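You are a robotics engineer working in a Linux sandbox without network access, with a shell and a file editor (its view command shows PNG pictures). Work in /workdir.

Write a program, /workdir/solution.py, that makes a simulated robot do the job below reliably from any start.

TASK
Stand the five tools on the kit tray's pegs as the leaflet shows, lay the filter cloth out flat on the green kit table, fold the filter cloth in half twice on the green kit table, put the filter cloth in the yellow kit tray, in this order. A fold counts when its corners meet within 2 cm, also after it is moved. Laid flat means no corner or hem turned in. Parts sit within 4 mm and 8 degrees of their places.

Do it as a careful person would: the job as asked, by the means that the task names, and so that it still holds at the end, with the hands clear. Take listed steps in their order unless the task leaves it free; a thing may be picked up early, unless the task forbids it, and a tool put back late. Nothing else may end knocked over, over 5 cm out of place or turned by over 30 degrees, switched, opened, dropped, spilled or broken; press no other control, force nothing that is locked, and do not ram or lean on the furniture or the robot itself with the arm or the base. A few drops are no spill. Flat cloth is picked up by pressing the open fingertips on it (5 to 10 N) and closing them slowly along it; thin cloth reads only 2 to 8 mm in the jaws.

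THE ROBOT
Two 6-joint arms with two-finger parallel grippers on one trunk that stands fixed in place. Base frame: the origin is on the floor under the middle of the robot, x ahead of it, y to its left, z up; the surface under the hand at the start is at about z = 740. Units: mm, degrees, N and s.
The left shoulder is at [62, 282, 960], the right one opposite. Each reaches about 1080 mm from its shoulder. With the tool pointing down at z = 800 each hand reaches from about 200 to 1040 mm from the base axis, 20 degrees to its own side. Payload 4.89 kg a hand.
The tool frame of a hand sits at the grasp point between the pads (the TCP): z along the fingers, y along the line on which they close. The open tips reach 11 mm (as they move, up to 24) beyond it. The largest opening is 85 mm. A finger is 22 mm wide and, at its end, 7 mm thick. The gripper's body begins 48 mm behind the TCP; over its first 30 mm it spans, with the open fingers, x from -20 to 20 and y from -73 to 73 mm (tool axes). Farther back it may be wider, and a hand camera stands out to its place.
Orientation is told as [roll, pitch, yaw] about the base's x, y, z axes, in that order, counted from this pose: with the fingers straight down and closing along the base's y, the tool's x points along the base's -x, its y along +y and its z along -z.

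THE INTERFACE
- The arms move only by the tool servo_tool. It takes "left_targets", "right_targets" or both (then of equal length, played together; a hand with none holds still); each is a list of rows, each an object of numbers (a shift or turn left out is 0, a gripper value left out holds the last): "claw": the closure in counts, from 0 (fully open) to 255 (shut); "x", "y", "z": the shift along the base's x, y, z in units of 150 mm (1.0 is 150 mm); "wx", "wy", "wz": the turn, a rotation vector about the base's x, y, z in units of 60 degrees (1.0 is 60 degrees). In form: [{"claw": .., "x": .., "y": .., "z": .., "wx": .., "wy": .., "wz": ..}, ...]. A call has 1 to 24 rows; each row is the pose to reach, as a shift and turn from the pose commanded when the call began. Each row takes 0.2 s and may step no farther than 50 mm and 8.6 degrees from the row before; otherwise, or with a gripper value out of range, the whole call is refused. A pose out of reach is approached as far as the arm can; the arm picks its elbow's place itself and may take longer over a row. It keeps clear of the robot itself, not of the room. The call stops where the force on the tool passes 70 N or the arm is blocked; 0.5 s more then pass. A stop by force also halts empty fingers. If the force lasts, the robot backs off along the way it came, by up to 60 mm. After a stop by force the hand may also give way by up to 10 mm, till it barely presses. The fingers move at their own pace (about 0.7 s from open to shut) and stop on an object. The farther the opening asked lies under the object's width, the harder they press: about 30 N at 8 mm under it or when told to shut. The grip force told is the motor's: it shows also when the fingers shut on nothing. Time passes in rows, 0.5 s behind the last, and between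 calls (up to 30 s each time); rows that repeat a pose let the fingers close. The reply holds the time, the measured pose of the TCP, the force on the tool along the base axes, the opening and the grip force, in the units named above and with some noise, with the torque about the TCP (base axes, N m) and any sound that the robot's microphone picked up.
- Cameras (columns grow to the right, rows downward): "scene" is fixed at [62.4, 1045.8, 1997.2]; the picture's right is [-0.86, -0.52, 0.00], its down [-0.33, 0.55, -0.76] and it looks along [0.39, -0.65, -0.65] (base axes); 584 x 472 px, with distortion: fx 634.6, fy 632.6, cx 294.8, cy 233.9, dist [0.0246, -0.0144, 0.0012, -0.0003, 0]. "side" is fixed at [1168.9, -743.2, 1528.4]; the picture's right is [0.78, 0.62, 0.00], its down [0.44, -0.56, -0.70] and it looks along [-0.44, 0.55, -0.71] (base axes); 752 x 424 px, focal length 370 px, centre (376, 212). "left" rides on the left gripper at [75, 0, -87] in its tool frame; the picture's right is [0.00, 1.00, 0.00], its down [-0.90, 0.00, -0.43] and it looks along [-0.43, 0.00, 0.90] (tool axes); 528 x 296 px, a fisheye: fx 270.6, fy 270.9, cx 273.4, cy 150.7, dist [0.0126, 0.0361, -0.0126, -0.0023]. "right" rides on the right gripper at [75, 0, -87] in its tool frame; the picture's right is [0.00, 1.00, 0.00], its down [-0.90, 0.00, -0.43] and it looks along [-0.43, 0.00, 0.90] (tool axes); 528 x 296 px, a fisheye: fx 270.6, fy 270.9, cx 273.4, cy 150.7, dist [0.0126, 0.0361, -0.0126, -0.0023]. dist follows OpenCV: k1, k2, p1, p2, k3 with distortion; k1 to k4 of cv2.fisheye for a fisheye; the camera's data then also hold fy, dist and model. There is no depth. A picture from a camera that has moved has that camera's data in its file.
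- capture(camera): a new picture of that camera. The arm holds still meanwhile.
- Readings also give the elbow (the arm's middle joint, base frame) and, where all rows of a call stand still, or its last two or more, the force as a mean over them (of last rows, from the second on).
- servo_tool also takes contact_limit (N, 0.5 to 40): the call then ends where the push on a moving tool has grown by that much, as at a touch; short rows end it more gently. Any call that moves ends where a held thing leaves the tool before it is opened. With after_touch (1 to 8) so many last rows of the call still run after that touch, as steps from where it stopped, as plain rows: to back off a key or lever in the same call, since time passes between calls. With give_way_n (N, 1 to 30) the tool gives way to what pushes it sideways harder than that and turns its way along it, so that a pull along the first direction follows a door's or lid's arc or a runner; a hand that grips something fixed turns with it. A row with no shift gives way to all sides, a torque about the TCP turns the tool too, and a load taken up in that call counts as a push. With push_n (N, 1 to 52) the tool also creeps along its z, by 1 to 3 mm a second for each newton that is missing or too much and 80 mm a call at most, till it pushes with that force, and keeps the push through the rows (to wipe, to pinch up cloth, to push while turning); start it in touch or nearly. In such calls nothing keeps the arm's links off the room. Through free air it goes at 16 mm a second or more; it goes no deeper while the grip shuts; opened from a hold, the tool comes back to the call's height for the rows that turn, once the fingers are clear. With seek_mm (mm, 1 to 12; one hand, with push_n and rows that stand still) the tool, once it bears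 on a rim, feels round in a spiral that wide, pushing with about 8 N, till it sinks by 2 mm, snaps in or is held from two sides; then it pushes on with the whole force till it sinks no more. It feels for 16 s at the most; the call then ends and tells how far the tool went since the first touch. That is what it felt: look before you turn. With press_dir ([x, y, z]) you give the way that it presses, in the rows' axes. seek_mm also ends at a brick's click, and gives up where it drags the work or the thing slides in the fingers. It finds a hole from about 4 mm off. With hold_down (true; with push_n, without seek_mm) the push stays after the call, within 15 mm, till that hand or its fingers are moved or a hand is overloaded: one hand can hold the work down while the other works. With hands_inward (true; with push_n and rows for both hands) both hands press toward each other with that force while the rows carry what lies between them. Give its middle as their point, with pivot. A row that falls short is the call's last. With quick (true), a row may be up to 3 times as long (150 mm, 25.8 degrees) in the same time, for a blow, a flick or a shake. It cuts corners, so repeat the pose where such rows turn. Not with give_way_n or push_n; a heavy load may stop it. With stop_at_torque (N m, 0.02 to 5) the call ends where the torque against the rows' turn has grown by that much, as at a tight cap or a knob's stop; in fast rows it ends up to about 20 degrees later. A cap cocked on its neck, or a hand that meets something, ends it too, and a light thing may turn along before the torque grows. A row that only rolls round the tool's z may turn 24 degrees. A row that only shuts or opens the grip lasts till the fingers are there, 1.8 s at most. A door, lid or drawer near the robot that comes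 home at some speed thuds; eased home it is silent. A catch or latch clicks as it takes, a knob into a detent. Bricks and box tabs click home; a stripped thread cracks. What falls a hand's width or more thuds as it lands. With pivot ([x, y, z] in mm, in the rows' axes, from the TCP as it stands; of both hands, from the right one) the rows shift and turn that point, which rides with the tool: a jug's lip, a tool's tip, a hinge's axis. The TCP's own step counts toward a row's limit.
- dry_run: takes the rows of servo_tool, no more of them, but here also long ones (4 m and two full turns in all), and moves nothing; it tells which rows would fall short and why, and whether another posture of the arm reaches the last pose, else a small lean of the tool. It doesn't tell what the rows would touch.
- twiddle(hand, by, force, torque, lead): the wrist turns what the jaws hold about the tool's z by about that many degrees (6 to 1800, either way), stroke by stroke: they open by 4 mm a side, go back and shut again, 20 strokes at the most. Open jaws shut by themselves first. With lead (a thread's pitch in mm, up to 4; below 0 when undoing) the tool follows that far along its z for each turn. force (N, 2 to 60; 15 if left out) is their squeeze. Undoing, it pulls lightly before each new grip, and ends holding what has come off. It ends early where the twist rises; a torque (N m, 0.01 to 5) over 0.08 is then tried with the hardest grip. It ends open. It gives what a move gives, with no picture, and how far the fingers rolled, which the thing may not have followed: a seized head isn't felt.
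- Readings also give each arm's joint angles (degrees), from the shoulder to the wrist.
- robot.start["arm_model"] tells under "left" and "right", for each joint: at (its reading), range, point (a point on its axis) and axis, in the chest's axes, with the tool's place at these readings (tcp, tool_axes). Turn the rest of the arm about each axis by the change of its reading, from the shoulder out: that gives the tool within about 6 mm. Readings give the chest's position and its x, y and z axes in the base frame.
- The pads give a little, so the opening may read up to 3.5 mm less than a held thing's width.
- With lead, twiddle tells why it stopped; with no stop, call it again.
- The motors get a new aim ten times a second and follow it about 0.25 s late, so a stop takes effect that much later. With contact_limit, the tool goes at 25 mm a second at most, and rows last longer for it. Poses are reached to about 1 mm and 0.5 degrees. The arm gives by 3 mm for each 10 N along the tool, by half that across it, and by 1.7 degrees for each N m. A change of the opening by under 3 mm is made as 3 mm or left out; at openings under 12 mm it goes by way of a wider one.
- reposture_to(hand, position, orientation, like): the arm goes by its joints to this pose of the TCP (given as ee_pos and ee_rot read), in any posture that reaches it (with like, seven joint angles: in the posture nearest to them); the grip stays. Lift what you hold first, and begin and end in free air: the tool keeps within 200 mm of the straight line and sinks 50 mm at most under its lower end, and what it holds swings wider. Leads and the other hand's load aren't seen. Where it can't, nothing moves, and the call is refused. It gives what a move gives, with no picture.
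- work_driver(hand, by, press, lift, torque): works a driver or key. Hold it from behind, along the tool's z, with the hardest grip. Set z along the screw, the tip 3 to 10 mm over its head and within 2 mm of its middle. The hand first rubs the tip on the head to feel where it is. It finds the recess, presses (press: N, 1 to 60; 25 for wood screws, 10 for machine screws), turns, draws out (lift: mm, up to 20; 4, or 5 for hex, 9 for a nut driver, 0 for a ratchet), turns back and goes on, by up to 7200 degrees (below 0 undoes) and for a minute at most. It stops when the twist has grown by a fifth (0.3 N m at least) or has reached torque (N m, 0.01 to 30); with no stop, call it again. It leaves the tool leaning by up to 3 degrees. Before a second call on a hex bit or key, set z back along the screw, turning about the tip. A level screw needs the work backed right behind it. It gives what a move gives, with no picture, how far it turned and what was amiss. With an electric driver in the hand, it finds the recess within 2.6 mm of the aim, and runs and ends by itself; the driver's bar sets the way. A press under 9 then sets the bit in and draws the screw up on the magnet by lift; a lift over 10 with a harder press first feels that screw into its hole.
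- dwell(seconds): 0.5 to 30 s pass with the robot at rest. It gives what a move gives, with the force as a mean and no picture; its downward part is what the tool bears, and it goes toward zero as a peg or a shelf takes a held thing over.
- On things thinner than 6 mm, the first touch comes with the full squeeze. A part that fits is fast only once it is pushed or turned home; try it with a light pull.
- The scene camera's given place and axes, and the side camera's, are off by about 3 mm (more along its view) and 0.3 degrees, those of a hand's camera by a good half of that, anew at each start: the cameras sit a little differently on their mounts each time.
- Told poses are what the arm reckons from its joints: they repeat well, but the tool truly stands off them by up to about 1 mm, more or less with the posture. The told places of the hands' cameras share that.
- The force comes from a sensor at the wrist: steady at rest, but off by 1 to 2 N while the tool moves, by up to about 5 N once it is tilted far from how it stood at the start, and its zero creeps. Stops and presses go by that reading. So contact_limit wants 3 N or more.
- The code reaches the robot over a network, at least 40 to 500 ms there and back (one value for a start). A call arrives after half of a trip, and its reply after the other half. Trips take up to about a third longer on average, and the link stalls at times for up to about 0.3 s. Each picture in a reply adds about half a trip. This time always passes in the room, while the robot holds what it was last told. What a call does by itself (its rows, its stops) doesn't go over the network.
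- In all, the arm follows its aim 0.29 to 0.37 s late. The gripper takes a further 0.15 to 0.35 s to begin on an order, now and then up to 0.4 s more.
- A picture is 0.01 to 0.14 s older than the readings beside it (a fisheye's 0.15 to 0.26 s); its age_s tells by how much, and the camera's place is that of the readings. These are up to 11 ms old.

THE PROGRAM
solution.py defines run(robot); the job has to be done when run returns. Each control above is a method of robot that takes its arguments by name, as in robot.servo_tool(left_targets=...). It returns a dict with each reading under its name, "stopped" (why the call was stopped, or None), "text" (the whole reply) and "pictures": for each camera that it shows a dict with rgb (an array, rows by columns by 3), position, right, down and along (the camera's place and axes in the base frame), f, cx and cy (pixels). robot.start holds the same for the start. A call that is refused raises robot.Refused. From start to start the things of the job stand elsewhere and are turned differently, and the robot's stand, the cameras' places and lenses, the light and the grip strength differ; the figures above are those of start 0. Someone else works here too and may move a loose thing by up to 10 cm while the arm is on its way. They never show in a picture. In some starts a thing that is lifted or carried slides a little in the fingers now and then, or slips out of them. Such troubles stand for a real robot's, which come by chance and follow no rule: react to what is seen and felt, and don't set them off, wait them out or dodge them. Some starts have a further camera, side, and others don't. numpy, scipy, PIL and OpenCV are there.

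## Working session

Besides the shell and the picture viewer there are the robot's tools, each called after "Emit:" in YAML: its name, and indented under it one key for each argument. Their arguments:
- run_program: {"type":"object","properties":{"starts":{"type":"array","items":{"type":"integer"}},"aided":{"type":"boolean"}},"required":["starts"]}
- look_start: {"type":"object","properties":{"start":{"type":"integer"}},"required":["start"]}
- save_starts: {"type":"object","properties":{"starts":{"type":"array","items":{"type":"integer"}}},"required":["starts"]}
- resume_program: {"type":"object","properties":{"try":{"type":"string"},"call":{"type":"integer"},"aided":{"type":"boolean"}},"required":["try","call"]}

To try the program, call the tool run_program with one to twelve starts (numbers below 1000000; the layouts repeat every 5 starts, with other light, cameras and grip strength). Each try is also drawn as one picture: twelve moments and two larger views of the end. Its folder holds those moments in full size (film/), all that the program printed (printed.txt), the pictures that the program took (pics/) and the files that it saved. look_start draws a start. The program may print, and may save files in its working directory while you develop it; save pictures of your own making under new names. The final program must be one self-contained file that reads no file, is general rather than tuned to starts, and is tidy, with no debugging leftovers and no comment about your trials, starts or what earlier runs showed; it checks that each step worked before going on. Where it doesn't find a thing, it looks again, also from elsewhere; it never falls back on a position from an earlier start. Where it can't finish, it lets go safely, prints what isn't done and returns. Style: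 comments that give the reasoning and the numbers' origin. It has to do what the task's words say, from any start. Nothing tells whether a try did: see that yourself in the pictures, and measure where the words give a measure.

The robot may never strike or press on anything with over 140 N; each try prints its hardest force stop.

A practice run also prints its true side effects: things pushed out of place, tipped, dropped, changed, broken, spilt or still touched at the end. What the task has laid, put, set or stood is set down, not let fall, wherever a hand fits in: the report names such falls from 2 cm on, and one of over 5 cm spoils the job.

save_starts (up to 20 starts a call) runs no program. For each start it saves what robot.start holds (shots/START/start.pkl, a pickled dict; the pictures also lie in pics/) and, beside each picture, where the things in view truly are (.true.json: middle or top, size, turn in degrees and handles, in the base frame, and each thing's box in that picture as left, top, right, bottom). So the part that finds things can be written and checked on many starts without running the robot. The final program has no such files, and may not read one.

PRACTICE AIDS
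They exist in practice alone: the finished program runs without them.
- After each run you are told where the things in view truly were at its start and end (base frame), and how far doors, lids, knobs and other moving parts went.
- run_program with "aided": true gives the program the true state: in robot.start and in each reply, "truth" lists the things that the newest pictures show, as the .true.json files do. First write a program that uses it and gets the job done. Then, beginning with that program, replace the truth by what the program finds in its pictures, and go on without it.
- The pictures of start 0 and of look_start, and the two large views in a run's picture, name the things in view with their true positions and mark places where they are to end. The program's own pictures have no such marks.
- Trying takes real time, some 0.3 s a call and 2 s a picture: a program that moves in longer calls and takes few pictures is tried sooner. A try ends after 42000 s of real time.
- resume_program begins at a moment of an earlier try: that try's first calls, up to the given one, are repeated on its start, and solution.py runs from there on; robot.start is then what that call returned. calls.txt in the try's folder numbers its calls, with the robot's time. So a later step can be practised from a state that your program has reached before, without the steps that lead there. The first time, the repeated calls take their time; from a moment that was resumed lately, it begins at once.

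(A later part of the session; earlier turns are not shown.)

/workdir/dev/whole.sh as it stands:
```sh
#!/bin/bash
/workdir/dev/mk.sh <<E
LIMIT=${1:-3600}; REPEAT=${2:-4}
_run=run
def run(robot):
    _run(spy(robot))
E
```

```bash
cd /workdir && cat src/55_clothwork.py src/60_run.py
```

```text
# --------------------------------------------------------------------------
# The cloth's steps.  Hung from two points, the cloth sheds every fold that the fingers don't hold,
# and the table's edge combs it out.  So each laying shows better places to take it for the next.
# --------------------------------------------------------------------------
# The cloth's sides after 0, 1 and 2 folds.
FOLDED = np.array([(LONG, SHORT), (SHORT, LONG / 2), (LONG / 2, SHORT / 2)])
# The flaw of a stack of corners that are about 17 mm apart.
FANNED = 250.0
# A corner that is taken along its bisector is held this far from its tip.
EAR = 55.0
# Upright and side by side, the hands reach this far ahead.
UPRIGHT_REACH = 860.0
# The half that ends up on top comes out some 4 mm the longer, so the crease is set off toward it.
CREASE_OFFSET = 2.0
# Folded once and twice, the cloth stands out this far over the table's edge and droops by less than 10 mm.
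OVERHANGS = (26.0, 32.0)


def corner_grip(tip, end):
    """The spot and the outer finger's bearing for a corner at the first (-1) or last (1) end of an edge, or alone (0)."""
    way = tip.way - 45 * end
    return tip.point - (HEM if end else EAR) * heading(way) - end * INSET * heading(way + 90), way


class ClothWork:
    def __init__(self, bench):
        self.bench = bench
        self.rig = bench.rig
        self.hands = ClothHands(bench)
        self.near = None
        self.in_bin = True
        # How many folds have been made since the cloth was seen flat, and which way it was last laid.
        self.folds = 0
        self.last_way = None
        # The share of the cloth that lay open at each look, and what was done to it since it was last laid.
        self.shares = []
        self.wiped = []
        self.drawn_in = False

    def tray_side(self):
        tray = self.bench.tray
        return from_frame(tray.place, tray.half * [(1, 1), (1, -1), (-1, 1), (-1, -1)])[:, 1].max()

    def place_for(self, width):
        """The middle of the best place for the open cloth, so wide along the table's edge, and the room around it."""
        bench, half = self.bench, np.array([LONG + SHORT - width, width]) / 2
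        border = np.array([p for s in np.linspace(-1, 1, 60) for p in ((s, 1), (1, s))]) * half
        tray_room = np.arange(-40.0, 60.0, 2.0)
        middles = np.array([(bench.front + 14 + half[0], self.tray_side() + half[1] + room) for room in tray_room])
        bin_room = np.full(len(middles), 100.0) if bench.bin.place is None else box_distance(
            bench.bin.place, bench.bin.half, middles[:, None] + border).min(axis=1)
        room = np.minimum(np.minimum(tray_room, bin_room), 36.0)
        # Where it does not fit, its left side at least is to lie free, to be taken next.
        best = room.argmax() if room.max() >= 0 else np.argmax(np.minimum(bin_room, 10.0) + 0.1 * tray_room)
        return middles[best], room.max()

    # ---- looking ----

    def overview(self, follow=True):
        """The outline from as close as the cloth's size allows, by two views in which the fingers hide different parts."""
        bench, pictures = self.bench, []
        ahead, aside, height = ((100, 95, 280), (-10, 70, 215), (20, 50, 150))[self.folds]
        x = np.clip(self.near[0] + ahead, bench.front + 100, bench.front + 145)
        hand = "left" if self.near[1] > 20 else "right"
        for side in (-1, 1):
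            pos = above((x, self.near[1] + side * aside), height)
            bench.travel_alone(hand, pos, within_reach(hand, pos, facing(30 * side, -14)), gap=0.0)
            pictures.append(self.rig.picture(hand))
        if hand == "right":
            bench.gauge_front(pictures[0])
        bench.follow_boxes(pictures)
        outline = Outline(bench, pictures, self.near, bench.floor(self.near) + 1 + 3 * self.folds)
        if not follow:
            return outline
        off, self.near = abs(outline.middle[1] - self.near[1]), outline.middle
        return outline if off < 100 else self.overview()

    def search(self):
        """Find the cloth anywhere on the table, by what it hides at the height of a heap's girth."""
        bench = self.bench
        near = self.near if self.near is not None else bench.heap[0][:2] if bench.heap is not None else MEETING
        try:
            outline = Outline(bench, bench.look_over(2), near, 25.0)
        except Trouble:
            outline = Outline(bench, bench.look_over(len(LOOKOUTS)), near)
        self.near = outline.middle
        return outline

    def folds_seen(self, outline):
        """Whether the outline is that of the cloth flat or neatly folded, as it should be by now."""
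        _, sides, corners = outline.rectangle()
        excess = sides - FOLDED[self.folds]
        fill = len(outline.cells) * CELL ** 2 / sides.prod()
        print("folds", self.folds, "excess", excess, "fill %.3f" % fill, "flaws", [int(c.flaw) for c in corners], _)  # DBG
        # Halves that miss each other by 20 mm make a side 10 mm too long.
        return (np.abs(excess).max() < 9 and fill > (0.96 if self.folds else 0.975)
                and max(tip.flaw for tip in corners) < (FANNED if self.folds else CLEAN))

    # ---- taking hold ----

    def plan_corners(self, corners, turn=0.0):
        wishes = {hand: (*corner_grip(*corner), turn) for hand, corner in corners.items()}
        # Both fingers have to stand on the table.
        if any(min(spot[0], (spot + SPAN * heading(way))[0]) < self.bench.front + 6 for spot, way, _ in wishes.values()):
            return np.inf, None
        return self.hands.plan_grips(wishes)

    def take_corners(self, corners, turn=0.0):
        """Pinch {hand: (tip, end)}, after a last look at each from close by."""
        _, rots = self.plan_corners(corners, turn)
        self.bench.travel({hand: reaching(hand, above(tip.point - 25 * heading(tip.way), 60), rots[hand], MAX_GAP)
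                           for hand, (tip, _) in corners.items()}, MAX_GAP)
        spots, ways = {}, {}
        for hand, (tip, end) in corners.items():
            outline = Outline(self.bench, [self.rig.picture(hand)], tip.point)
            seen = outline.corner(tip.point, tip.way)
            print(hand, "corner", tip.point, int(tip.way), int(tip.flaw), "->", seen.point, int(seen.way), int(seen.flaw))  # DBG
            if np.linalg.norm(outline.cells - tip.point, axis=1).min() > 45:
                raise Trouble("the cloth is no longer where it was")
            if seen.flaw > 1.5 * CLEAN or dist(seen.point, tip.point) > 10:
                seen = tip
            spots[hand], ways[hand] = corner_grip(tip._replace(point=seen.point), end)
        self.hands.pinch(spots, rots, ways)

    def take_heap(self):
        """Take a fold of the heap, as high up as there is one, and well away from any wall under it."""
        bench, outline = self.bench, self.search()
        bench.heap = None
        hand = "left" if outline.middle[1] > -60 else "right"
        cells = outline.cells
        depth = ndimage.distance_transform_edt(outline.mask)[outline.mask] * CELL
        walls = np.min([box_distance(place, half, cells) for place, half, _ in bench.obstacles()], axis=0)
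        far = np.linalg.norm(cells - arm_base(hand)[:2], axis=1) - 890
        spot = cells[np.argmax(np.minimum(depth, 45) + 2 * np.minimum(walls, 50) - 0.3 * np.maximum(far, 0))]
        rot = reaching(hand, above(spot, 100), facing(outward(hand, spot)))[1]
        bench.travel_alone(hand, *tips_at(above(spot, 100), rot), gap=52.0, lowest=130)
        for height in (40.0, 20.0):
            self.rig.move(hand, *tips_at(above(spot, height), rot), contact_limit=TOUCH)
            self.rig.jaws({hand: 0.0})
            if self.rig.gap(hand) > ONE_LAYER:
                self.hands.held[hand], self.hands.outer[hand] = (above(spot, height), rot), 1.0
                return
            self.rig.jaws({hand: 52.0})
        self.hands.pinch({hand: spot}, {hand: rot})

    # ---- opening it ----

    def lay_in_line(self):
        """The one holding hand lays the cloth out along the table's front, toward its own side."""
        hand, = self.hands.held
        end = np.array([self.bench.front + 125, 330.0 if hand == "left" else self.tray_side() + 60])
        self.bench.park(OTHER[hand])
        self.hands.touch_down(90 * SIDE[hand], end, 400.0, rots={hand: facing(0)}, low=14.0, flatter=1.2)
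        self.hands.release(hand)
        self.near, self.last_way = end - (0, 140 * SIDE[hand]), None

    def lay_open(self, way, side):
        """Hang the cloth between the hands, and lay it out away from the robot (0) or toward it (180).

        `side` is the length of the side that they hold, or None if it is no whole side.
        """
        bench, hands = self.bench, self.hands
        turn = yawed(90 - bearing(hands.held["left"][0] - hands.held["right"][0]))
        rots = {hand: turn * rot for hand, (_, rot) in hands.held.items()}
        height = LONG + SHORT - (side or SHORT) - HEM + 22
        aloft = np.array([bench.front + 100, self.place_for(side or LONG)[0][1]])
        hands.lead(hands.station(hands.middle(), 0.7 * height), hands.station(aloft, height, 90, rots))
        if side is None or hands.width() < side - 2 * INSET - 7:
            hands.stretch(max(LONG, hands.width() + 10))
        side = side or (LONG if hands.width() > SHORT else SHORT)
        (x, y), _ = self.place_for(side)

        def free(hand, y, limit):
            """How far the hand gets, and can still open, before something is in its way."""
            for at in np.arange(bench.front + 50, limit, 10.0):
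                point, rot = hands.station(np.array([at, y]), 0)[hand]
                point = point + (SPAN / 2 + 6) * hands.outer[hand] * tool_axes(rot)[:, 1]
                if clearance(bench.obstacles(), *hand_spheres(*tips_at(point, rot, SPAN), SPAN + 4)) < 4:
                    return at
            return limit
        y = next((at for at in np.arange(y, y + 90, 4.0) if free("right", at, UPRIGHT_REACH) == UPRIGHT_REACH), y + 90)
        self.near, self.last_way, self.wiped, self.drawn_in = np.array([x, y]), way, [], False
        depth = LONG + SHORT - side
        hanging, end = depth - HEM, x + (depth / 2 - HEM) * heading(way)[0]
        if way:
            hands.touch_down(way, np.array([end, y]), hanging, low=5.0)
            return hands.unpinch()

        def station(at, height):
            return hands.station(np.array([at, y]), height)
        # Undoing the pinch sets the cloth back by some 18 mm.  The last of the way, the hands slide it.
        end = max(free("left", y, end + 18), bench.front + hanging / 2)
        reached = min(end, UPRIGHT_REACH)
        hands.lead(station(bench.front - 35, hanging), station(bench.front - 40, 80), station(reached - 60, 45), station(reached, 5))
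        spots = {hand: point[:2] + (10, -30 * SIDE[hand]) for hand, (point, _) in hands.held.items()}
        hands.unpinch()
        if end > reached + 3:
            hands.slide(spots, np.array([end - reached, 0.0]), {hand: facing(-90) for hand in HANDS})

    def relay(self, outline):
        """Lay the cloth anew by the best two places to hold it; gives whether there are any.

        Costs are in square mm of flaw.  A straight stretch as long as a side is most likely a free edge,
        least so where the hands last held the cloth; any other one is a fold, but better than two mere tips.
        """
        holds = []
        for first, last, flaw in outline.sides():
            length = dist(first.point, last.point)
            side = next((side for side in (LONG, SHORT) if -24 < length - side < 12), None)
            cost = 1500 - 2 * length if side is None else 8 * np.clip(12 - self.place_for(side)[1], 0, 40)
            holds.append((cost + 0.3 * flaw, (first, -1), (last, 1), side))
        for first, last in itertools.permutations(outline.tips, 2):
            length = dist(corner_grip(first, 0)[0], corner_grip(last, 0)[0])
            if length > NARROWEST and left_of(last.point - first.point) @ (outline.middle - first.point) > -25:
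                holds.append((1900 - 2 * length, (first, 0), (last, 0), None))
        plans = []
        for (cost, first, last, side), way in itertools.product(holds, (0, 180)):
            out = bearing(last[0].point - first[0].point) - 90
            if self.last_way is not None:
                cost += 1.5 * (180 - abs(wrap(out - self.last_way)))
            if abs(wrap(way - out)) < 105:
                corners = dict(zip(HANDS if way else HANDS[::-1], (first, last)))
                plans.append((cost + first[0].flaw + last[0].flaw + 0.5 * way, corners, wrap(way - out), way, side))
        plans.sort(key=lambda plan: plan[0])
        print("plans", *[(int(p[0]), *[p[1][h][0].point.astype(int).tolist() for h in HANDS], p[1]["left"][1], *p[3:]) for p in plans[:4]])  # DBG
        for _, corners, turn, way, side in plans:
            if self.plan_corners(corners, turn)[0] < 200:
                self.take_corners(corners, turn)
                self.lay_open(way, side)
                return True
        return False

    def smooth(self, outline):
        """Wipe out corners and hems that are turned in by too little to fall open; gives whether there were any."""
        count = len(self.wiped)
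        for point, way, depth in outline.notches():
            if depth > 34 or len(self.wiped) > min(count + 1, 5) or any(dist(point, other) < 50 for other in self.wiped):
                continue
            length = min(2 * depth + 30, 80.0)
            spot = point - (length + 4) * heading(way)
            cost, rots = min((self.hands.plan_grips({hand: (spot, way, 0.0)}, length) for hand in HANDS), key=lambda plan: plan[0])
            print("wipe", point, int(way), int(depth), cost)  # DBG
            if rots:
                self.wiped.append(point)
                (hand, rot), = rots.items()
                self.hands.wipe(hand, spot, way, rot, length)
        return len(self.wiped) > count

    def draw_in(self, outline):
        """Slide cloth that hangs over the table's edge onto the table; gives whether it did and there was room."""
        bench, cells = self.bench, outline.cells
        place, sides, _ = outline.rectangle()
        if np.sum(cells[:, 0] < bench.front + 10) < 8 or self.drawn_in:
            return False
        # How far it hangs over follows from its far side and its full depth.
        askew = wrap(place[2], 90)
        seen, width = sides if abs(wrap(place[2], 180)) < 45 else sides[::-1]
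        width = LONG if width > (LONG + SHORT) / 2 else SHORT
        middle = place[:2] - (LONG + SHORT - width - seen) / 2 * heading(askew)
        goal, room = self.place_for(width)
        if room < -4:
            return False
        grip = from_frame(np.r_[middle, askew], (80, 0))
        self.hands.slide({hand: grip + SIDE[hand] * 100 * heading(askew + 90) for hand in HANDS}, goal + (80, 0) - grip,
                         {hand: facing(askew - 90) for hand in HANDS}, gap=30.0, turn=-askew)
        self.near, self.drawn_in = goal, True
        return True

    def open_further(self, outline):
        share = len(outline.cells) * CELL ** 2 / (LONG * SHORT)
        if share > 0.85 and self.draw_in(outline) or share > 0.87 and self.smooth(outline):
            return
        self.shares.append(share)
        # Folds that four layings have not undone are shaken up by a fresh start.
        stuck = len(self.shares) > 4 and max(self.shares[-4:]) < min(max(self.shares[:-4]) + 0.02, 0.87)
        if stuck or not self.relay(outline):
            self.shares = []
            self.take_heap()

    # ---- folding and stowing ----

    def fold_once(self, outline):
        """Both hands lift the cloth by its midline, so that the halves hang together, and lay it down."""
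        hands = self.hands
        place, sides, _ = outline.rectangle()
        way = wrap(place[2] - 45, 180) + 45
        across = heading(wrap(way - 45, 180) + 135)
        spots = {hand: place[:2] - CREASE_OFFSET * heading(way) + SIDE[hand] * (sides[1] / 2 - INSET - 2) * across
                 for hand in HANDS}
        _, rots = hands.plan_grips({hand: (spot, way, 0.0) for hand, spot in spots.items()})
        if rots is None:
            raise Trouble("the fingers can't get at the cloth's midline")
        self.bench.travel({hand: tips_at(above(spots[hand], 45), rots[hand], SPAN) for hand in HANDS}, SPAN)
        hands.pinch(spots, rots)
        self.folds, self.near = 1, np.array([min(place[0], self.bench.front + 165), place[1]])
        hands.touch_down(way, self.near + (LONG / 4 - SPAN / 2) * heading(way), (LONG - SPAN) / 2)
        hands.sweep_off(way)

    def fold_again(self, outline):
        """A pinch would crumple the two layers apart.

        So one end is slid out over the table's edge, taken there by its faces, and laid over on the other end.
        """
        hands, front = self.hands, self.bench.front
        place, (length, width), _ = outline.rectangle()
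        self.near = np.array([front - OVERHANGS[0] + length / 2, self.tray_side() + 190])
        for _ in range(3):
            along = wrap(place[2] - 135, 180) + 135
            # The hands stand on a diagonal, since one straight behind the other would touch its wrist.
            hands.slide({hand: place[:2] + SIDE[hand] * 95 * heading(along - 42) for hand in HANDS}, self.near - place[:2],
                        {hand: facing(along - 135 - 45 * SIDE[hand]) for hand in HANDS}, gap=30.0, turn=180 - along)
            place, (seen, _), _ = self.overview(follow=False).rectangle()
            way = wrap(place[2], 180)
            place[:2] -= (length - seen) / 2 * heading(way)
            print("slid", place - np.r_[self.near, 0])  # DBG
            if abs(place[0] - self.near[0]) + abs(way) * np.radians(width / 2) < 5:
                break
        else:
            raise Trouble("the cloth does not slide to the table's edge")
        start = place[:2] - (place[0] - front + EDGE_GAP) * heading(way)
        half = dist(start, place[:2]) + EDGE_RETREAT
        spots = {hand: start + (0, SIDE[hand] * (width / 2 - INSET - 2)) for hand in HANDS}
        # The cameras stand out to the sides, and the wrists lean apart.
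        rots = {hand: facing(-90 * SIDE[hand], 8) for hand in HANDS}
        hands.take_edge(spots, rots, TWO_LAYERS)
        self.folds, self.near = 2, place[:2] + length / 4 * heading(way)

        def station(ahead, height, lean=0.0):
            return hands.station(place[:2] + ahead * heading(way), height,
                                 rots={hand: facing(0, lean) * rot for hand, rot in rots.items()})
        # The crease forms under the top of the arc.  Its loop takes up some 16 mm.
        hands.lead(station(4 - half, 25, 50), station(-0.55 * half, 0.7 * half, 20), station(0, half), speed=120)
        hands.lead(station(0.55 * half, 0.6 * half), station(half - 19, 24), station(half - 16, 12), speed=120)
        hands.sweep_off(way)

    def stow(self, outline):
        """The fold is slid out over the table's edge and taken by its faces, so that no layer can shift."""
        bench, hands = self.bench, self.hands
        place, sides, _ = outline.rectangle()
        y, askew = place[1], wrap(place[2] - 90, 180)
        by = np.array([bench.front - OVERHANGS[1] + sides[1] / 2 - place[0], 0.0])
        hands.slide({"right": place[:2]}, by, {"right": facing(askew)}, gap=70.0, turn=-askew)
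        hands.take_edge({"right": np.array([bench.front - EDGE_GAP, y])}, {"right": facing(-90)}, FOUR_LAYERS)
        # The cloth is laid in over the tray's left wall, and ends in the middle of its compartment.
        tray, hanging = bench.tray.place, sides[1] - OVERHANGS[1] + EDGE_GAP
        wall, upright = bench.tray.half[1], facing(tray[2])
        self.near = from_frame(tray, COMPARTMENT)
        steps = [(wall + 75, hanging + 33), (wall, 100), (wall - 52, 55), (wall - 102, 42), (sides[1] / 2 - hanging, 16)]
        stations = [hands.station(from_frame(tray, (COMPARTMENT[0], aside)), height, rots={"right": upright})
                    for aside, height in steps]
        hands.lead(hands.station(np.array([bench.front + 10, y]), 45, rots={"right": facing(-90, 40, 0)}),
                   hands.station(np.array([bench.front + 80, y]), hanging + 33, rots={"right": facing(-90)}), stations[0],
                   speed=150)
        hands.lead(*stations[1:], speed=150)
        hands.sweep_off(tray[2] - 90)

    # ---- the whole step ----

    def recover(self):
        """Hands on the table let go; of hands in the air, one keeps the cloth, to lay it out anew."""
        rig, hands = self.rig, self.hands
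        hands.held = {hand: (rig.pos(hand) + tip_reach(0) * tool_axes(rig.rot(hand))[:, 2], rig.rot(hand))
                      for hand in hands.held}
        if any(point[2] > TABLE_Z + 25 for point, _ in hands.held.values()):
            self.folds = 0
            keeper = next((hand for hand in HANDS[::-1] if hand in hands.held and rig.gap(hand) > ONE_LAYER), None)
            for hand in set(hands.held) - {keeper}:
                hands.release(hand)
        elif hands.held:
            hands.unpinch()
        if not hands.held:
            self.search()

    def advance(self):
        """Look at the cloth and take it one step on; gives whether it is seen folded in the tray."""
        if self.in_bin and not self.hands.held:
            self.take_heap()
        if self.hands.held:
            self.lay_in_line()
        if self.in_bin and self.bench.bin.place is not None:
            self.bench.gauge_box(self.bench.bin)
        self.in_bin = False
        outline = self.overview()
        if not self.folds_seen(outline):
            if self.folds:
                self.folds = 0
                raise Trouble("the fold has come out askew")
            self.open_further(outline)
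        elif self.folds == 2 and self.bench.floor(outline.middle):
            return True
        else:
            (self.fold_once, self.fold_again, self.stow)[self.folds](outline)
        return False

    def finish(self):
        """Lay the cloth flat, fold it twice and stow it; gives whether that worked."""
        troubled = False
        for _ in range(30):
            try:
                if troubled:
                    self.recover()
                troubled = False
                if self.advance():
                    return True
            except Trouble as trouble:
                print(f"filter cloth: {trouble}")
                troubled = True
        return False

# --------------------------------------------------------------------------
# The job.
# --------------------------------------------------------------------------
def stand_clear(bench):
    """Lower what a hand may still hold, let go, and take the hands away from the table."""
    rig = bench.rig
    for hand in HANDS:
        if rig.squeeze(hand) > 1 and rig.gap(hand) > ONE_LAYER:
            rig.move(hand, above(rig.pos(hand), 30), speed=25, contact_limit=TOUCH)
            rig.jaws({hand: min(rig.gap(hand) + 30, MAX_GAP)})
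    bench.travel(PARKED)


def run(robot):
    bench = Bench(Rig(robot))
    tool_work, cloth_work = ToolWork(bench), ClothWork(bench)
    off_their_pegs, stowed = bench.tools, False
    try:
        try:
            bench.survey()
        except Trouble:
            bench.survey(len(LOOKOUTS))
        off_their_pegs = tool_work.stand_all()
        stowed = cloth_work.finish()
        off_their_pegs = tool_work.misplaced()
    except Trouble as trouble:
        print(f"giving up: {trouble}")
    try:
        stand_clear(bench)
    except Trouble as trouble:
        print(f"the hands are not clear: {trouble}")
    for tool in off_their_pegs:
        print(f"not done: the {tool.name} is not seen on its peg")
    if not stowed:
        print("not done: the filter cloth is not seen folded in the tray")
```

```bash
cd /workdir && cat dev/dbg.py dev/mk.sh dev/cl.sh dev/ev.py dev/show.py; ls dev runs
```

```text
import time, pickle
T0=time.time()
class Spy:
    def __init__(s,r): s.r=r; s.start=r.start; s.Refused=r.Refused; s.log=open('log.txt','w',buffering=1); s.last=r.start; s.meta=[]; s.rig=None; s.n=0
    def where(s):
        import sys
        f=sys._getframe(2); n=[]
        while f and f.f_code.co_name!='run':
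            if f.f_code.co_name not in('play','follow','move','shift','picture','<listcomp>','travel','travel_alone'): n.append(f.f_code.co_name)
            if isinstance(f.f_locals.get('self'),Rig): s.rig=f.f_locals['self']
            f=f.f_back
        return '<'.join(n[:2])
    def servo_tool(s,**k):
        if time.time()-T0>LIMIT: raise SystemError('dev time limit')
        r=s.last=s.r.servo_tool(**k); s.n+=1
        t=' '.join('%s %s %s F%s g%.1f/%.0f'%(h[0].upper(),np.round(np.subtract(r[h+'_ee_pos'],[0,0,740]),1).tolist(),np.round(r[h+'_ee_rot']).astype(int).tolist(),np.round(r[h+'_contact_force']).astype(int).tolist(),r[h+'_finger_gap'],r[h+'_grasp_force']) for h in HANDS if h+'_targets' in k).replace(', ',',')
        extra=[l.replace('the force on the tool changed by as much as was asked','TOUCH').split('; the commanded')[0][:150] for l in r['text'].split('\n') if not l.startswith(('left_','right_','chest','time_s','left joints','right joints'))]
        print(s.n,'t%.0f/%d'%(r['time_s'],time.time()-T0),s.where(),t,*extra,file=s.log)
        return r
    def capture(s,camera):
        r=s.r.capture(camera=camera); s.n+=1; w=s.where()
        tr=r.get('truth'); tr=tr['things'] if isinstance(tr,dict) else tr
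        s.truth=tr; c=[t for t in tr or [] if t['name']=='filter cloth']
        s.meta.append(dict(n=s.n,cam=camera,where=w,gap=s.last.get(camera+'_finger_gap'),truth=tr,state={k:v for k,v in s.last.items() if k.endswith(('ee_pos','ee_rot','gap','time_s'))},mount=s.rig.mount_error.get(camera) if s.rig else None))
        pickle.dump(s.meta,open('meta.pkl','wb'))
        print(s.n,'PIC',len(s.meta)-1,camera,w,*([str((np.array(c[0]['own_corners'])-[0,0,740]).astype(int).tolist()).replace(' ',''),c[0]['lies_open'],c[0]['top_z']-740] if c and SHOWCLOTH else []),file=s.log)
        return r
    def __getattr__(s,n): return getattr(s.r,n)
SHOWCLOTH=True
LIMIT=1200
_print=print
SPY=None
def print(*a,**k):
    if 'file' in k or SPY is None: return _print(*a,**k)
    _print('#',*a,file=SPY.log)
    if len(a)==1 and ':' in str(a[0]):
        SEEN[a[0]]+=1
        if SEEN[a[0]]>=REPEAT: raise SystemError('repeated '+a[0])
SEEN=collections.Counter(); REPEAT=3
def setup(robot,tray,mount,survey=True):
    rig=Rig(spy(robot)); bench=Bench(rig); bench.tray.place=np.array(tray,float); bench.gauged=True
    rig.mount_error['right']=np.array(mount,float)
    if survey: bench.survey()
    return rig,bench
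def spy(robot):
    global SPY,T0; T0=time.time()
    np.set_printoptions(precision=1,suppress=True,linewidth=200)
    SPY=Spy(robot); return SPY
def cloth(c='side'):
    SPY.capture(camera=c)
    for t in SPY.truth or []:
        if t['name']=='filter cloth': return np.array(t['own_corners'])
#!/bin/bash
# usage: dev/mk.sh < main   -> solution.py = src + dbg + main
cd /workdir; cat src/*.py dev/dbg.py dev/exp.py - > solution.py; python3 -m py_compile solution.py; date
#!/bin/bash
# cloth log, short: cl.sh run [start]
cat /workdir/runs/$(printf %03d $1)_start${2:-*}/log.txt | grep -v -E "look_over|look<overview [LR] |park<|rise<|PIC.*(take_corners|gauge_bin)|[0-9] take_corners<|gauge_bin<" | sed 's/array//g; s/ F\[[^]]*\]//g' | cut -c1-${W:-170}
# events of a run: troubles, and what moved (aided)
import pickle,sys,glob,numpy as np
d=sorted(glob.glob('/workdir/runs/%03d_start%s'%(int(sys.argv[1]),sys.argv[2] if len(sys.argv)>2 else '*')))[0]
M={m['n']:m for m in pickle.load(open(d+'/meta.pkl','rb'))}; K={}; prev=''
for l in open(d+'/log.txt').read().split('\n'):
    if l.startswith('#'):
        if ':' in l: print(prev[:120])
        print(l.split('; the comm')[0][:150])
    elif ' PIC ' in l:
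        m=M[int(l.split()[0])]
        for t in m['truth'] or []:
            if 'tilt' not in t: continue
            k=t['name']
            if k in K and np.linalg.norm(np.subtract(t['centre'],K[k]))>3: print('    @',m['n'],'pic',l.split()[2],k,np.array(t['centre'],int).tolist(),'tilt',t['tilt'],'yaw',t['yaw'])
            K[k]=t['centre']
    else: prev=l
from util import *
# show.py run start idxlist [cols] [width]
run=int(sys.argv[1]) if sys.argv[1]!='last' else int(sorted(glob.glob('/workdir/runs/*'))[-1].split('/')[-1][:3])
a=sys.argv[2:]+[None]*5
S=shots(run,None if a[0] in(None,'-') else a[0]); cols,w=int(a[2] or 3),int(a[3] or 440)
idx=range(len(S)) if a[1] in(None,'-') else [i for t in a[1].split(',') for i in (range(int(t.split(':')[0]),min(len(S),int(t.split(':')[1])+1)) if ':' in t else [int(t)])]
ims=[]
for k in idx:
    i=cv2.imread(S.files[k]); s=min(w/i.shape[1],w*0.565/i.shape[0]); i=cv2.resize(i,None,fx=s,fy=s,interpolation=cv2.INTER_AREA if s<1 else cv2.INTER_CUBIC)
    cv2.putText(i,'%d %s %s'%(k,S.meta[k]['cam'],S.meta[k]['where']),(2,12),0,0.45,(255,0,255),1); ims.append(i)
cv2.imwrite('/workdir/tmp/a.png',mont(ims,cols))
dev:
base0.py
cl.sh
dbg.py
ed.py
ev.py
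exp.py
ik.py
m.py
m2.py
mk.sh
mock.py
mont.py
show.py
t_cls.py
t_find.py
util.py
whole.sh
zoom.py

runs:
002_start1
003_start0
004_start0
005_start0
006_start0
007_start0
008_start1
008_start2
008_start4
009_start0
010_start3
011_start0
012_start0
013_start0
014_start0
015_start0
016_start0
017_start0
018_start0
019_start0
020_start0
021_start0
022_start0
023_start0
024_start5
025_start5
026_start5
027_start5
028_start5
029_start6
030_start6
031_start6
032_start6
```

```bash
cd /workdir && dev/whole.sh 5400 4
```

```text
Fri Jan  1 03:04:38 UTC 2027
```

Emit:
run_program:
  starts: [7]
  aided: true

```text
start 7: the program crashed; ended at 350 s after 166 calls; force stops 2, the hardest at 89 N; side effects: wk bin was pushed out of place; picture: runs/033_start7/film.png
truly, at the start (base frame, mm): crevice tool middle [762.0, 348.0, 807.0], turned -93.0 degrees; blower cone middle [653.0, 300.0, 792.0], turned -72.0 degrees; dusting brush middle [761.0, 243.0, 778.0], turned -100.0 degrees; stepped adaptor middle [681.0, 186.0, 781.0], turned -104.0 degrees; upholstery tool middle [722.0, 104.0, 777.0], turned -66.0 degrees; filter cloth middle [941.0, 236.0, 777.0], its own corners [[895.0, 232.0, 764.0], [898.0, 140.0, 768.0], [1014.0, 299.0, 787.0], [921.0, 351.0, 744.0]], 18% lying open; green kit table top [965.0, -100.0, 740.0], turned -90.0 degrees; yellow kit tray top [762.0, -425.0, 744.0], turned -90.0 degrees; cloth bin middle [991.0, 160.0, 762.0], turned -64.0 degrees
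truly, at the end (base frame, mm): crevice tool middle [918.0, -331.0, 811.0], turned -88.0 degrees; blower cone middle [916.0, -374.0, 796.0], turned -49.0 degrees; dusting brush middle [916.0, -428.0, 782.0], turned -55.0 degrees; stepped adaptor middle [915.0, -483.0, 785.0], turned -90.0 degrees; upholstery tool middle [914.0, -528.0, 781.0], turned -91.0 degrees; filter cloth middle [762.0, -88.0, 771.0], its own corners [[830.0, -157.0, 779.0], [727.0, -144.0, 767.0], [864.0, -70.0, 784.0], [852.0, -108.0, 773.0]], 21% lying open; green kit table top [965.0, -100.0, 740.0], turned -90.0 degrees; yellow kit tray top [760.0, -428.0, 744.0], turned -91.0 degrees; cloth bin middle [776.0, -45.0, 762.0], turned 10.0 degrees
Traceback (most recent call last):
  File "solution.py", line 1959, in finish
    if self.advance():
       ~~~~~~~~~~~~^^
  File "solution.py", line 1939, in advance
    outline = self.overview()
  File "solution.py", line 1627, in overview
    bench.follow_boxes(pictures)
    ~~~~~~~~~~~~~~~~~~^^^^^^^^^^
  File "solution.py", line 855, in follow_boxes
    self.gauge_box(box)
    ~~~~~~~~~~~~~~^^^^^
  File "solution.py", line 844, in gauge_box
    self.travel({hand: (pos, within_reach(hand, pos, facing(0)))}, 0.0)
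    ~~~~~~~~~~~^^^^^^^^^^^^^^^^^^^^^^^^^^^^^^^^^^^^^^^^^^^^^^^^^^^^^^^^
  File "solution.py", line 669, in travel
    stopped = routes and self.rig.follow(routes, gap=gap)
                         ~~~~~~~~~~~~~~~^^^^^^^^^^^^^^^^^
  File "solution.py", line 245, in follow
    raise Trouble("the arms would touch each other")
<run_path>.Trouble: the arms would touch each other

During handling of the above exception, another exception occurred:

Traceback (most recent call last):
  File "solution.py", line 2077, in run
    _run(spy(robot))
    ~~~~^^^^^^^^^^^^
  File "solution.py", line 1989, in run
    stowed = cloth_work.finish()
  File "solution.py", line 1962, in finish
    print(f"filter cloth: {trouble}")
    ~~~~~^^^^^^^^^^^^^^^^^^^^^^^^^^^^
  File "solution.py", line 2039, in print
    if SEEN[a[0]]>=REPEAT: raise SystemError('repeated '+a[0])
                           ^^^^^^^^^^^^^^^^^^^^^^^^^^^^^^^^^^^
SystemError: repeated filter cloth: the arms would touch each other
```

```bash
cd /workdir && python3 dev/ev.py 33 7 | tail -50; dev/cl.sh 33 7 | tail -60
```

```text
# crevice tool seat [ 1. -1.] 0.9577802536090952
# crevice tool peg [-0.6  0.4]
# tap (0, 0) 3.8999999999999773
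    @ 36 pic 11 crevice tool [918, -325, 811] tilt 0 yaw -91.0
    @ 42 pic 12 blower cone [844, -345, 842] tilt 0 yaw -49.0
# blower cone seat [-1.2  0. ] 0.9088106850111026
# blower cone peg [-0.4  0.2]
# tap (0, 0) 3.7999999999999545
    @ 48 pic 13 blower cone [918, -370, 796] tilt 0 yaw -48.0
    @ 54 pic 14 dusting brush [844, -398, 828] tilt 0 yaw -54.0
# dusting brush seat [ 1.2 -1.5] 0.9743356944796578
# dusting brush peg [0.4 0.4]
# tap (0, 0) 3.8999999999999773
    @ 60 pic 15 dusting brush [918, -423, 782] tilt 0 yaw -54.0
    @ 66 pic 16 stepped adaptor [843, -451, 831] tilt 0 yaw -88.0
# stepped adaptor seat [ 0.2 -0.2] 0.9569788118199786
# stepped adaptor peg [ 0.1 -1.2]
# tap (0, 0) 21.700000000000045
# proud -0.3924423702177364
    @ 77 pic 17 stepped adaptor [918, -477, 785] tilt 0 yaw -90.0
    @ 83 pic 18 upholstery tool [942, -587, 827] tilt 0 yaw -90.0
# upholstery tool seat [ 0.8 -7. ] 0.7448054066463408
# upholstery tool peg [ 0.1 -1.4]
# tap (0, 0) 5.0
    @ 89 pic 19 upholstery tool [918, -523, 781] tilt 0 yaw -90.0
# offs [[-0.1, 0.0, -3.0], [-0.5, 0.8, 0.0], [0.1, 0.4, 0.0], [0.4, -1.1, 0.0], [0.0, -2.0, 4.0]] [np.float64(0.83), np.float64(0.86), np.float64(0.94
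    @ 106 pic 25 cloth bin [709, 39, 765] tilt 179 yaw 2.0
# folds 0 excess [-157.2 -177.5] fill 1.002 flaws [521, 110, 468, 1146] [723.1 250.9  99. ]
# plans (2130, [650, 346], [677, 154], -1, 180, None)
# left corner [650.4 347. ] -216 488 -> [660.9 338.7] -224 160
# right corner [677.9 154.3] -137 126 -> [676.4 148.6] -142 45
121 t262/959 lead<touch_down L [667.3,-105.7,69.8] [3,-6,-90] F[-1,-6,60] g4.0/33 R [674.6,-272.2,62.9] [3,-8,-102] F[-1
# filter cloth: stopped in row 17 (left hand): the force on the tool passed its limit at 89 N (the readings are from after the stop)
127 t283/1203 lead<touch_down R [728.4,-201.6,72.7] [2,-1,0] F[-1,1,5] g3.2/32 stops so far: 2, the hardest at 89 N stop
# filter cloth: stopped in row 21 (right hand): the force on the tool passed its limit at 87 N (the readings are from after the stop)
    @ 134 pic 31 crevice tool [918, -331, 811] tilt 0 yaw -88.0
    @ 134 pic 31 blower cone [916, -374, 796] tilt 0 yaw -49.0
    @ 134 pic 31 dusting brush [916, -428, 782] tilt 0 yaw -55.0
    @ 134 pic 31 stepped adaptor [915, -483, 785] tilt 0 yaw -90.0
    @ 134 pic 31 upholstery tool [914, -528, 781] tilt 0 yaw -91.0
    @ 134 pic 31 cloth bin [776, -45, 762] tilt 0 yaw 10.0
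    @ 134 pic 31 kit tray [802, -428, 755] tilt 0 yaw -91.0
135 t306/1362 overview<advance R [743.8,-3.1,280.6] [0,12,30] F[-2,-2,0] g0.0/25 stops so far: 2, the hardest at 89 N
# filter cloth: the arms would touch each other
145 t320/1402 overview<advance R [748.5,7.3,279.6] [0,10,30] F[-1,-1,0] g0.0/27 stops so far: 2, the hardest at 89 N
# filter cloth: the arms would touch each other
155 t336/1448 overview<advance R [749.1,8.1,279.8] [0,10,30] F[-2,-2,0] g0.0/23 stops so far: 2, the hardest at 89 N
# filter cloth: the arms would touch each other
165 t349/1483 overview<advance R [748.0,7.8,280.2] [0,10,30] F[-2,-2,0] g0.0/26 stops so far: 2, the hardest at 89 N
# filter cloth: the arms would touch each other
86 t184/427 jaws<let_go R [919.2,-522.6,83.5] [0,0,0] g39.6/0
87 t185/430 let_go<put_on_peg R [918.8,-522.1,123.8] [0,0,0] g39.6/0
88 t187/433 misplaced<stand_all R [880.7,-484.5,199.6] [0,0,0] g85.2/0
89 PIC 19 right misplaced<stand_all [[895,232,24],[898,140,28],[1014,299,47],[921,351,4]] 0.18 83.0
90 t189/438 misplaced<stand_all R [880.3,-364.6,199.7] [0,0,0] g85.2/0
91 PIC 20 right misplaced<stand_all [[895,232,24],[898,140,28],[1014,299,47],[921,351,4]] 0.18 83.0
# offs [[-0.1, 0.0, -3.0], [-0.5, 0.8, 0.0], [0.1, 0.4, 0.0], [0.4, -1.1, 0.0], [0.0, -2.0, 4.0]] [np.float64(0.83), np.float64(0.86), np.float64(0.94), np.float64(0.78),
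98 t200/468 take_heap<advance L [954.5,223.0,124.3] [0,-4,-12] g52.0/0 R [600.7,-519.9,249.5] [0,0,0] g52.4/0
99 t204/482 take_heap<advance L [954.5,222.7,64.8] [0,-4,-12] g52.0/0
100 t210/542 jaws<take_heap L [954.4,222.7,64.8] [0,-4,-12] g3.6/6
101 t216/600 lead<touch_down L [718.3,-204.6,450.5] [-19,-18,3] g3.2/6
102 t221/651 lead<touch_down L [722.8,328.9,39.5] [0,0,0] g3.2/5
103 t224/667 jaws<release L [722.7,328.9,39.2] [0,0,0] g54.8/0
105 t227/682 gauge_box<advance L [799.6,229.6,259.3] [0,0,0] g0.0/26
106 PIC 25 left gauge_box<advance [[744,56,12],[683,131,23],[738,262,1],[720,203,1]] 0.29 38.0
107 t230/690 gauge_box<advance L [800.1,91.4,259.7] [0,0,0] g0.0/27
108 PIC 26 left gauge_box<advance [[744,56,12],[683,131,23],[738,262,1],[720,203,1]] 0.29 38.0
109 t233/699 overview<advance L [744.1,94.4,279.4] [0,14,-30] g0.0/27
110 PIC 27 left overview<advance [[744,56,12],[683,131,23],[738,262,1],[720,203,1]] 0.29 38.0
111 t236/706 overview<advance L [743.2,284.1,280.1] [0,14,30] g0.0/26
112 PIC 28 left overview<advance [[744,56,12],[683,131,23],[738,262,1],[720,203,1]] 0.29 38.0
# folds 0 excess [-157.2 -177.5] fill 1.002 flaws [521, 110, 468, 1146] [723.1 250.9  99. ]
# plans (2130, [650, 346], [677, 154], -1, 180, None)
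# left corner [650.4 347. ] -216 488 -> [660.9 338.7] -224 160
# right corner [677.9 154.3] -137 126 -> [676.4 148.6] -142 45
116 t245/741 pinch<take_corners L [680.0,336.1,30.2] [0,-4,-82] g40.0/0 R [705.0,165.8,30.6] [0,-8,-93] g40.4/0
117 t249/777 pinch<take_corners L [699.6,338.4,25.0] [0,-4,-82] g4.0/33 R [723.7,166.6,27.1] [0,-8,-93] g5.2/22
118 t252/829 lead<lay_open L [698.3,26.3,346.3] [0,-4,-89] g4.0/33 R [701.3,-150.6,346.5] [0,-8,-101] g4.4/32
119 t254/849 stretch<lay_open L [698.2,26.5,346.4] [0,-4,-89] g4.0/32 R [700.8,-153.4,346.0] [0,-8,-101] g4.4/33 stopped in row 3 (right hand): TOUCH
120 t258/892 lead<touch_down L [999.3,-92.1,348.3] [62,-28,-108] g4.0/33 R [1006.9,-276.0,353.6] [28,2,-103] g4.4/33
121 t262/959 lead<touch_down L [667.3,-105.7,69.8] [3,-6,-90] g4.0/33 R [674.6,-272.2,62.9] [3,-8,-102] g4.0/33 stops so far: 1, the hardest at 89 N stopped in row 17 (le
# filter cloth: stopped in row 17 (left hand): the force on the tool passed its limit at 89 N (the readings are from after the stop); the commanded pose is now the measur
122 t265/996 jaws<release L [668.2,-104.7,70.2] [2,-6,-90] g54.8/0 stops so far: 1, the hardest at 89 N
125 t277/1116 lead<touch_down R [709.9,220.8,435.0] [21,-15,-16] g3.6/33 stops so far: 1, the hardest at 89 N
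126 t278/1141 lead<touch_down R [713.4,293.6,452.1] [32,-26,-8] g3.6/33 stops so far: 1, the hardest at 89 N
127 t283/1203 lead<touch_down R [728.4,-201.6,72.7] [2,-1,0] g3.2/32 stops so far: 2, the hardest at 89 N stopped in row 21 (right hand): the force on the tool passed its
# filter cloth: stopped in row 21 (right hand): the force on the tool passed its limit at 87 N (the readings are from after the stop); the commanded pose is now the measu
129 t291/1267 lead<touch_down R [712.5,295.1,450.3] [32,-26,-7] g2.8/33 stops so far: 2, the hardest at 89 N
130 t297/1310 lead<touch_down R [723.9,-235.2,37.0] [0,0,0] g2.8/33 stops so far: 2, the hardest at 89 N
131 t300/1330 jaws<release R [724.0,-235.4,36.9] [0,0,0] g54.4/0 stops so far: 2, the hardest at 89 N
133 t303/1353 overview<advance R [743.1,-192.8,280.0] [0,14,-30] g0.0/26 stops so far: 2, the hardest at 89 N
134 PIC 31 right overview<advance [[830,-157,39],[727,-144,27],[864,-70,44],[852,-108,33]] 0.21 78.0
135 t306/1362 overview<advance R [743.8,-3.1,280.6] [0,12,30] g0.0/25 stops so far: 2, the hardest at 89 N
136 PIC 32 right overview<advance [[830,-157,39],[727,-144,27],[864,-70,44],[852,-108,33]] 0.21 78.0
# filter cloth: the arms would touch each other
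143 t317/1395 overview<advance L [579.4,461.2,249.3] [0,0,0] g0.0/25 R [748.7,-182.3,280.0] [0,14,-30] g0.0/27 stops so far: 2, the hardest at 89 N
144 PIC 37 right overview<advance [[830,-157,39],[727,-144,27],[864,-70,44],[852,-108,33]] 0.21 78.0
145 t320/1402 overview<advance R [748.5,7.3,279.6] [0,10,30] g0.0/27 stops so far: 2, the hardest at 89 N
146 PIC 38 right overview<advance [[830,-157,39],[727,-144,27],[864,-70,44],[852,-108,33]] 0.21 78.0
# filter cloth: the arms would touch each other
153 t333/1439 overview<advance L [579.5,459.5,249.4] [0,0,0] g0.0/25 R [748.3,-181.9,280.0] [0,14,-30] g0.0/24 stops so far: 2, the hardest at 89 N
154 PIC 43 right overview<advance [[830,-157,39],[727,-144,27],[864,-70,44],[852,-108,33]] 0.21 78.0
155 t336/1448 overview<advance R [749.1,8.1,279.8] [0,10,30] g0.0/23 stops so far: 2, the hardest at 89 N
156 PIC 44 right overview<advance [[830,-157,39],[727,-144,27],[864,-70,44],[852,-108,33]] 0.21 78.0
# filter cloth: the arms would touch each other
163 t346/1477 overview<advance L [579.0,459.1,250.5] [0,0,0] g0.0/27 R [747.6,-182.5,279.9] [0,14,-30] g0.0/27 stops so far: 2, the hardest at 89 N
164 PIC 49 right overview<advance [[830,-157,39],[727,-144,27],[864,-70,44],[852,-108,33]] 0.21 78.0
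165 t349/1483 overview<advance R [748.0,7.8,280.2] [0,10,30] g0.0/26 stops so far: 2, the hardest at 89 N
166 PIC 50 right overview<advance [[830,-157,39],[727,-144,27],[864,-70,44],[852,-108,33]] 0.21 78.0
# filter cloth: the arms would touch each other
```

View /workdir/runs/033_start7/film.png

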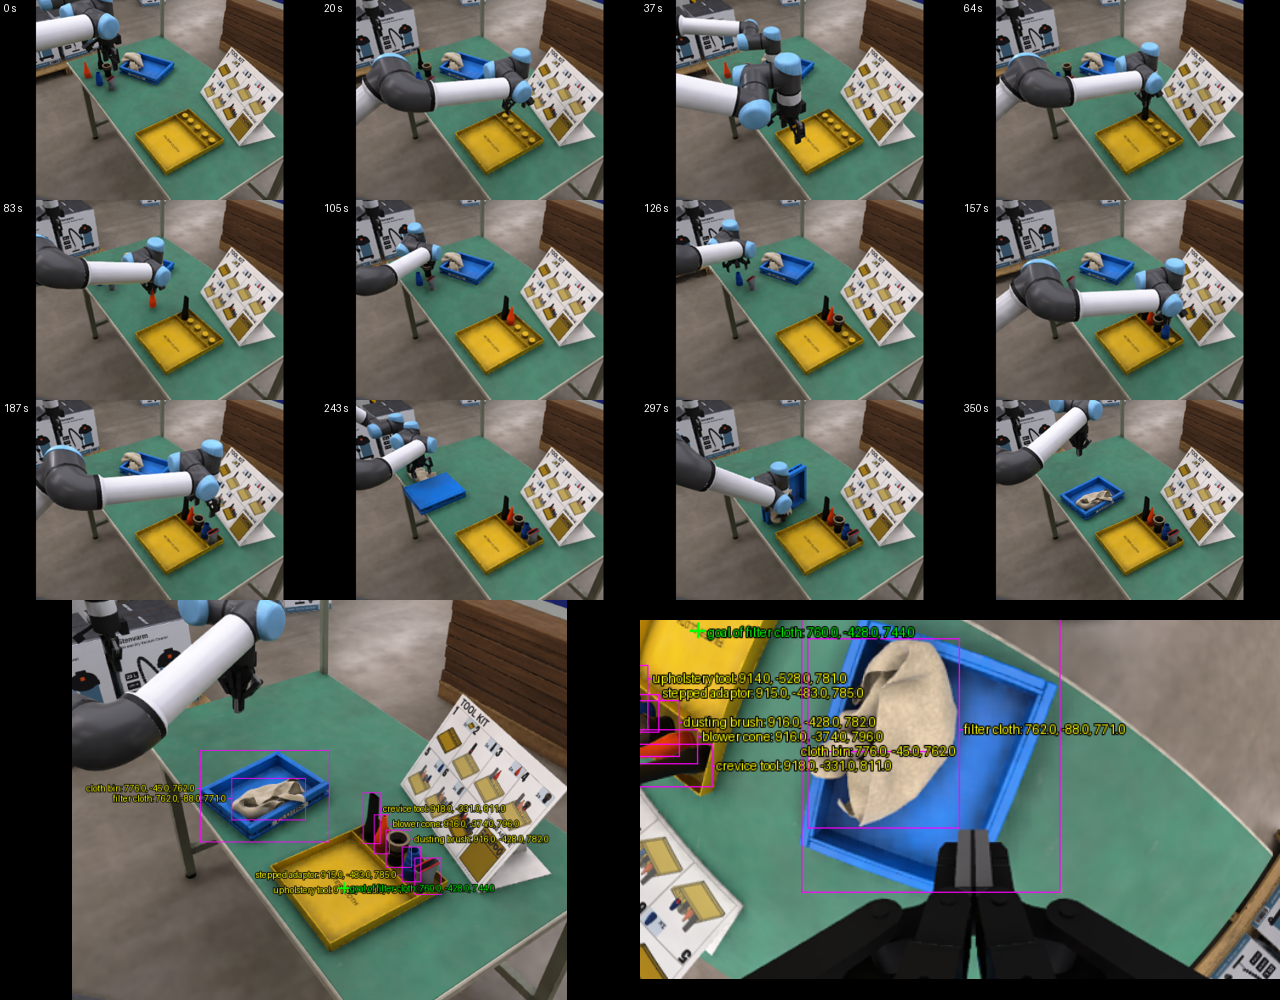

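```bash
cd /workdir && grep -E "^(9[2-9]|10[0-5]) " runs/033_start7/log.txt | cut -c1-300; ls runs/033_start7 runs/033_start7/film; python3 dev/show.py 33 7 21:28 3 520
```

```text
92 t192/446 look_over<search L [730.4,199.8,289.5] [0,10,0] F[0,0,0] g85.2/0 R [729.7,-420.1,290.1] [0,10,0] F[-1,-1,0] g85.2/0
93 PIC 21 left look_over<search [[895,232,24],[898,140,28],[1014,299,47],[921,351,4]] 0.18 83.0
94 PIC 22 right look_over<search [[895,232,24],[898,140,28],[1014,299,47],[921,351,4]] 0.18 83.0
95 t196/456 look_over<search L [770.0,381.3,269.9] [0,10,0] F[0,0,0] g85.2/0 R [699.6,-89.3,269.9] [0,10,0] F[-1,-1,0] g85.2/0
96 PIC 23 left look_over<search [[895,232,24],[898,140,28],[1014,299,47],[921,351,4]] 0.18 83.0
97 PIC 24 right look_over<search [[895,232,24],[898,140,28],[1014,299,47],[921,351,4]] 0.18 83.0
98 t200/468 take_heap<advance L [954.5,223.0,124.3] [0,-4,-12] F[0,0,0] g52.0/0 R [600.7,-519.9,249.5] [0,0,0] F[0,-1,-1] g52.4/0
99 t204/482 take_heap<advance L [954.5,222.7,64.8] [0,-4,-12] F[0,0,0] g52.0/0
100 t210/542 jaws<take_heap L [954.4,222.7,64.8] [0,-4,-12] F[0,0,0] g3.6/6
101 t216/600 lead<touch_down L [718.3,-204.6,450.5] [-19,-18,3] F[-1,-1,-2] g3.2/6
102 t221/651 lead<touch_down L [722.8,328.9,39.5] [0,0,0] F[0,0,0] g3.2/5
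103 t224/667 jaws<release L [722.7,328.9,39.2] [0,0,0] F[0,0,0] g54.8/0
104 t225/677 rise<release L [722.6,329.0,109.3] [0,0,0] F[0,0,-1] g55.2/0
105 t227/682 gauge_box<advance L [799.6,229.6,259.3] [0,0,0] F[0,0,0] g0.0/26
runs/033_start7:
calls.txt
film
film.png
log.txt
meta.pkl
pics
printed.txt
solution.py

runs/033_start7/film:
00_0s.png
01_20s.png
02_37s.png
03_64s.png
04_83s.png
05_105s.png
06_126s.png
07_157s.png
08_187s.png
09_243s.png
10_297s.png
11_350s.png
```

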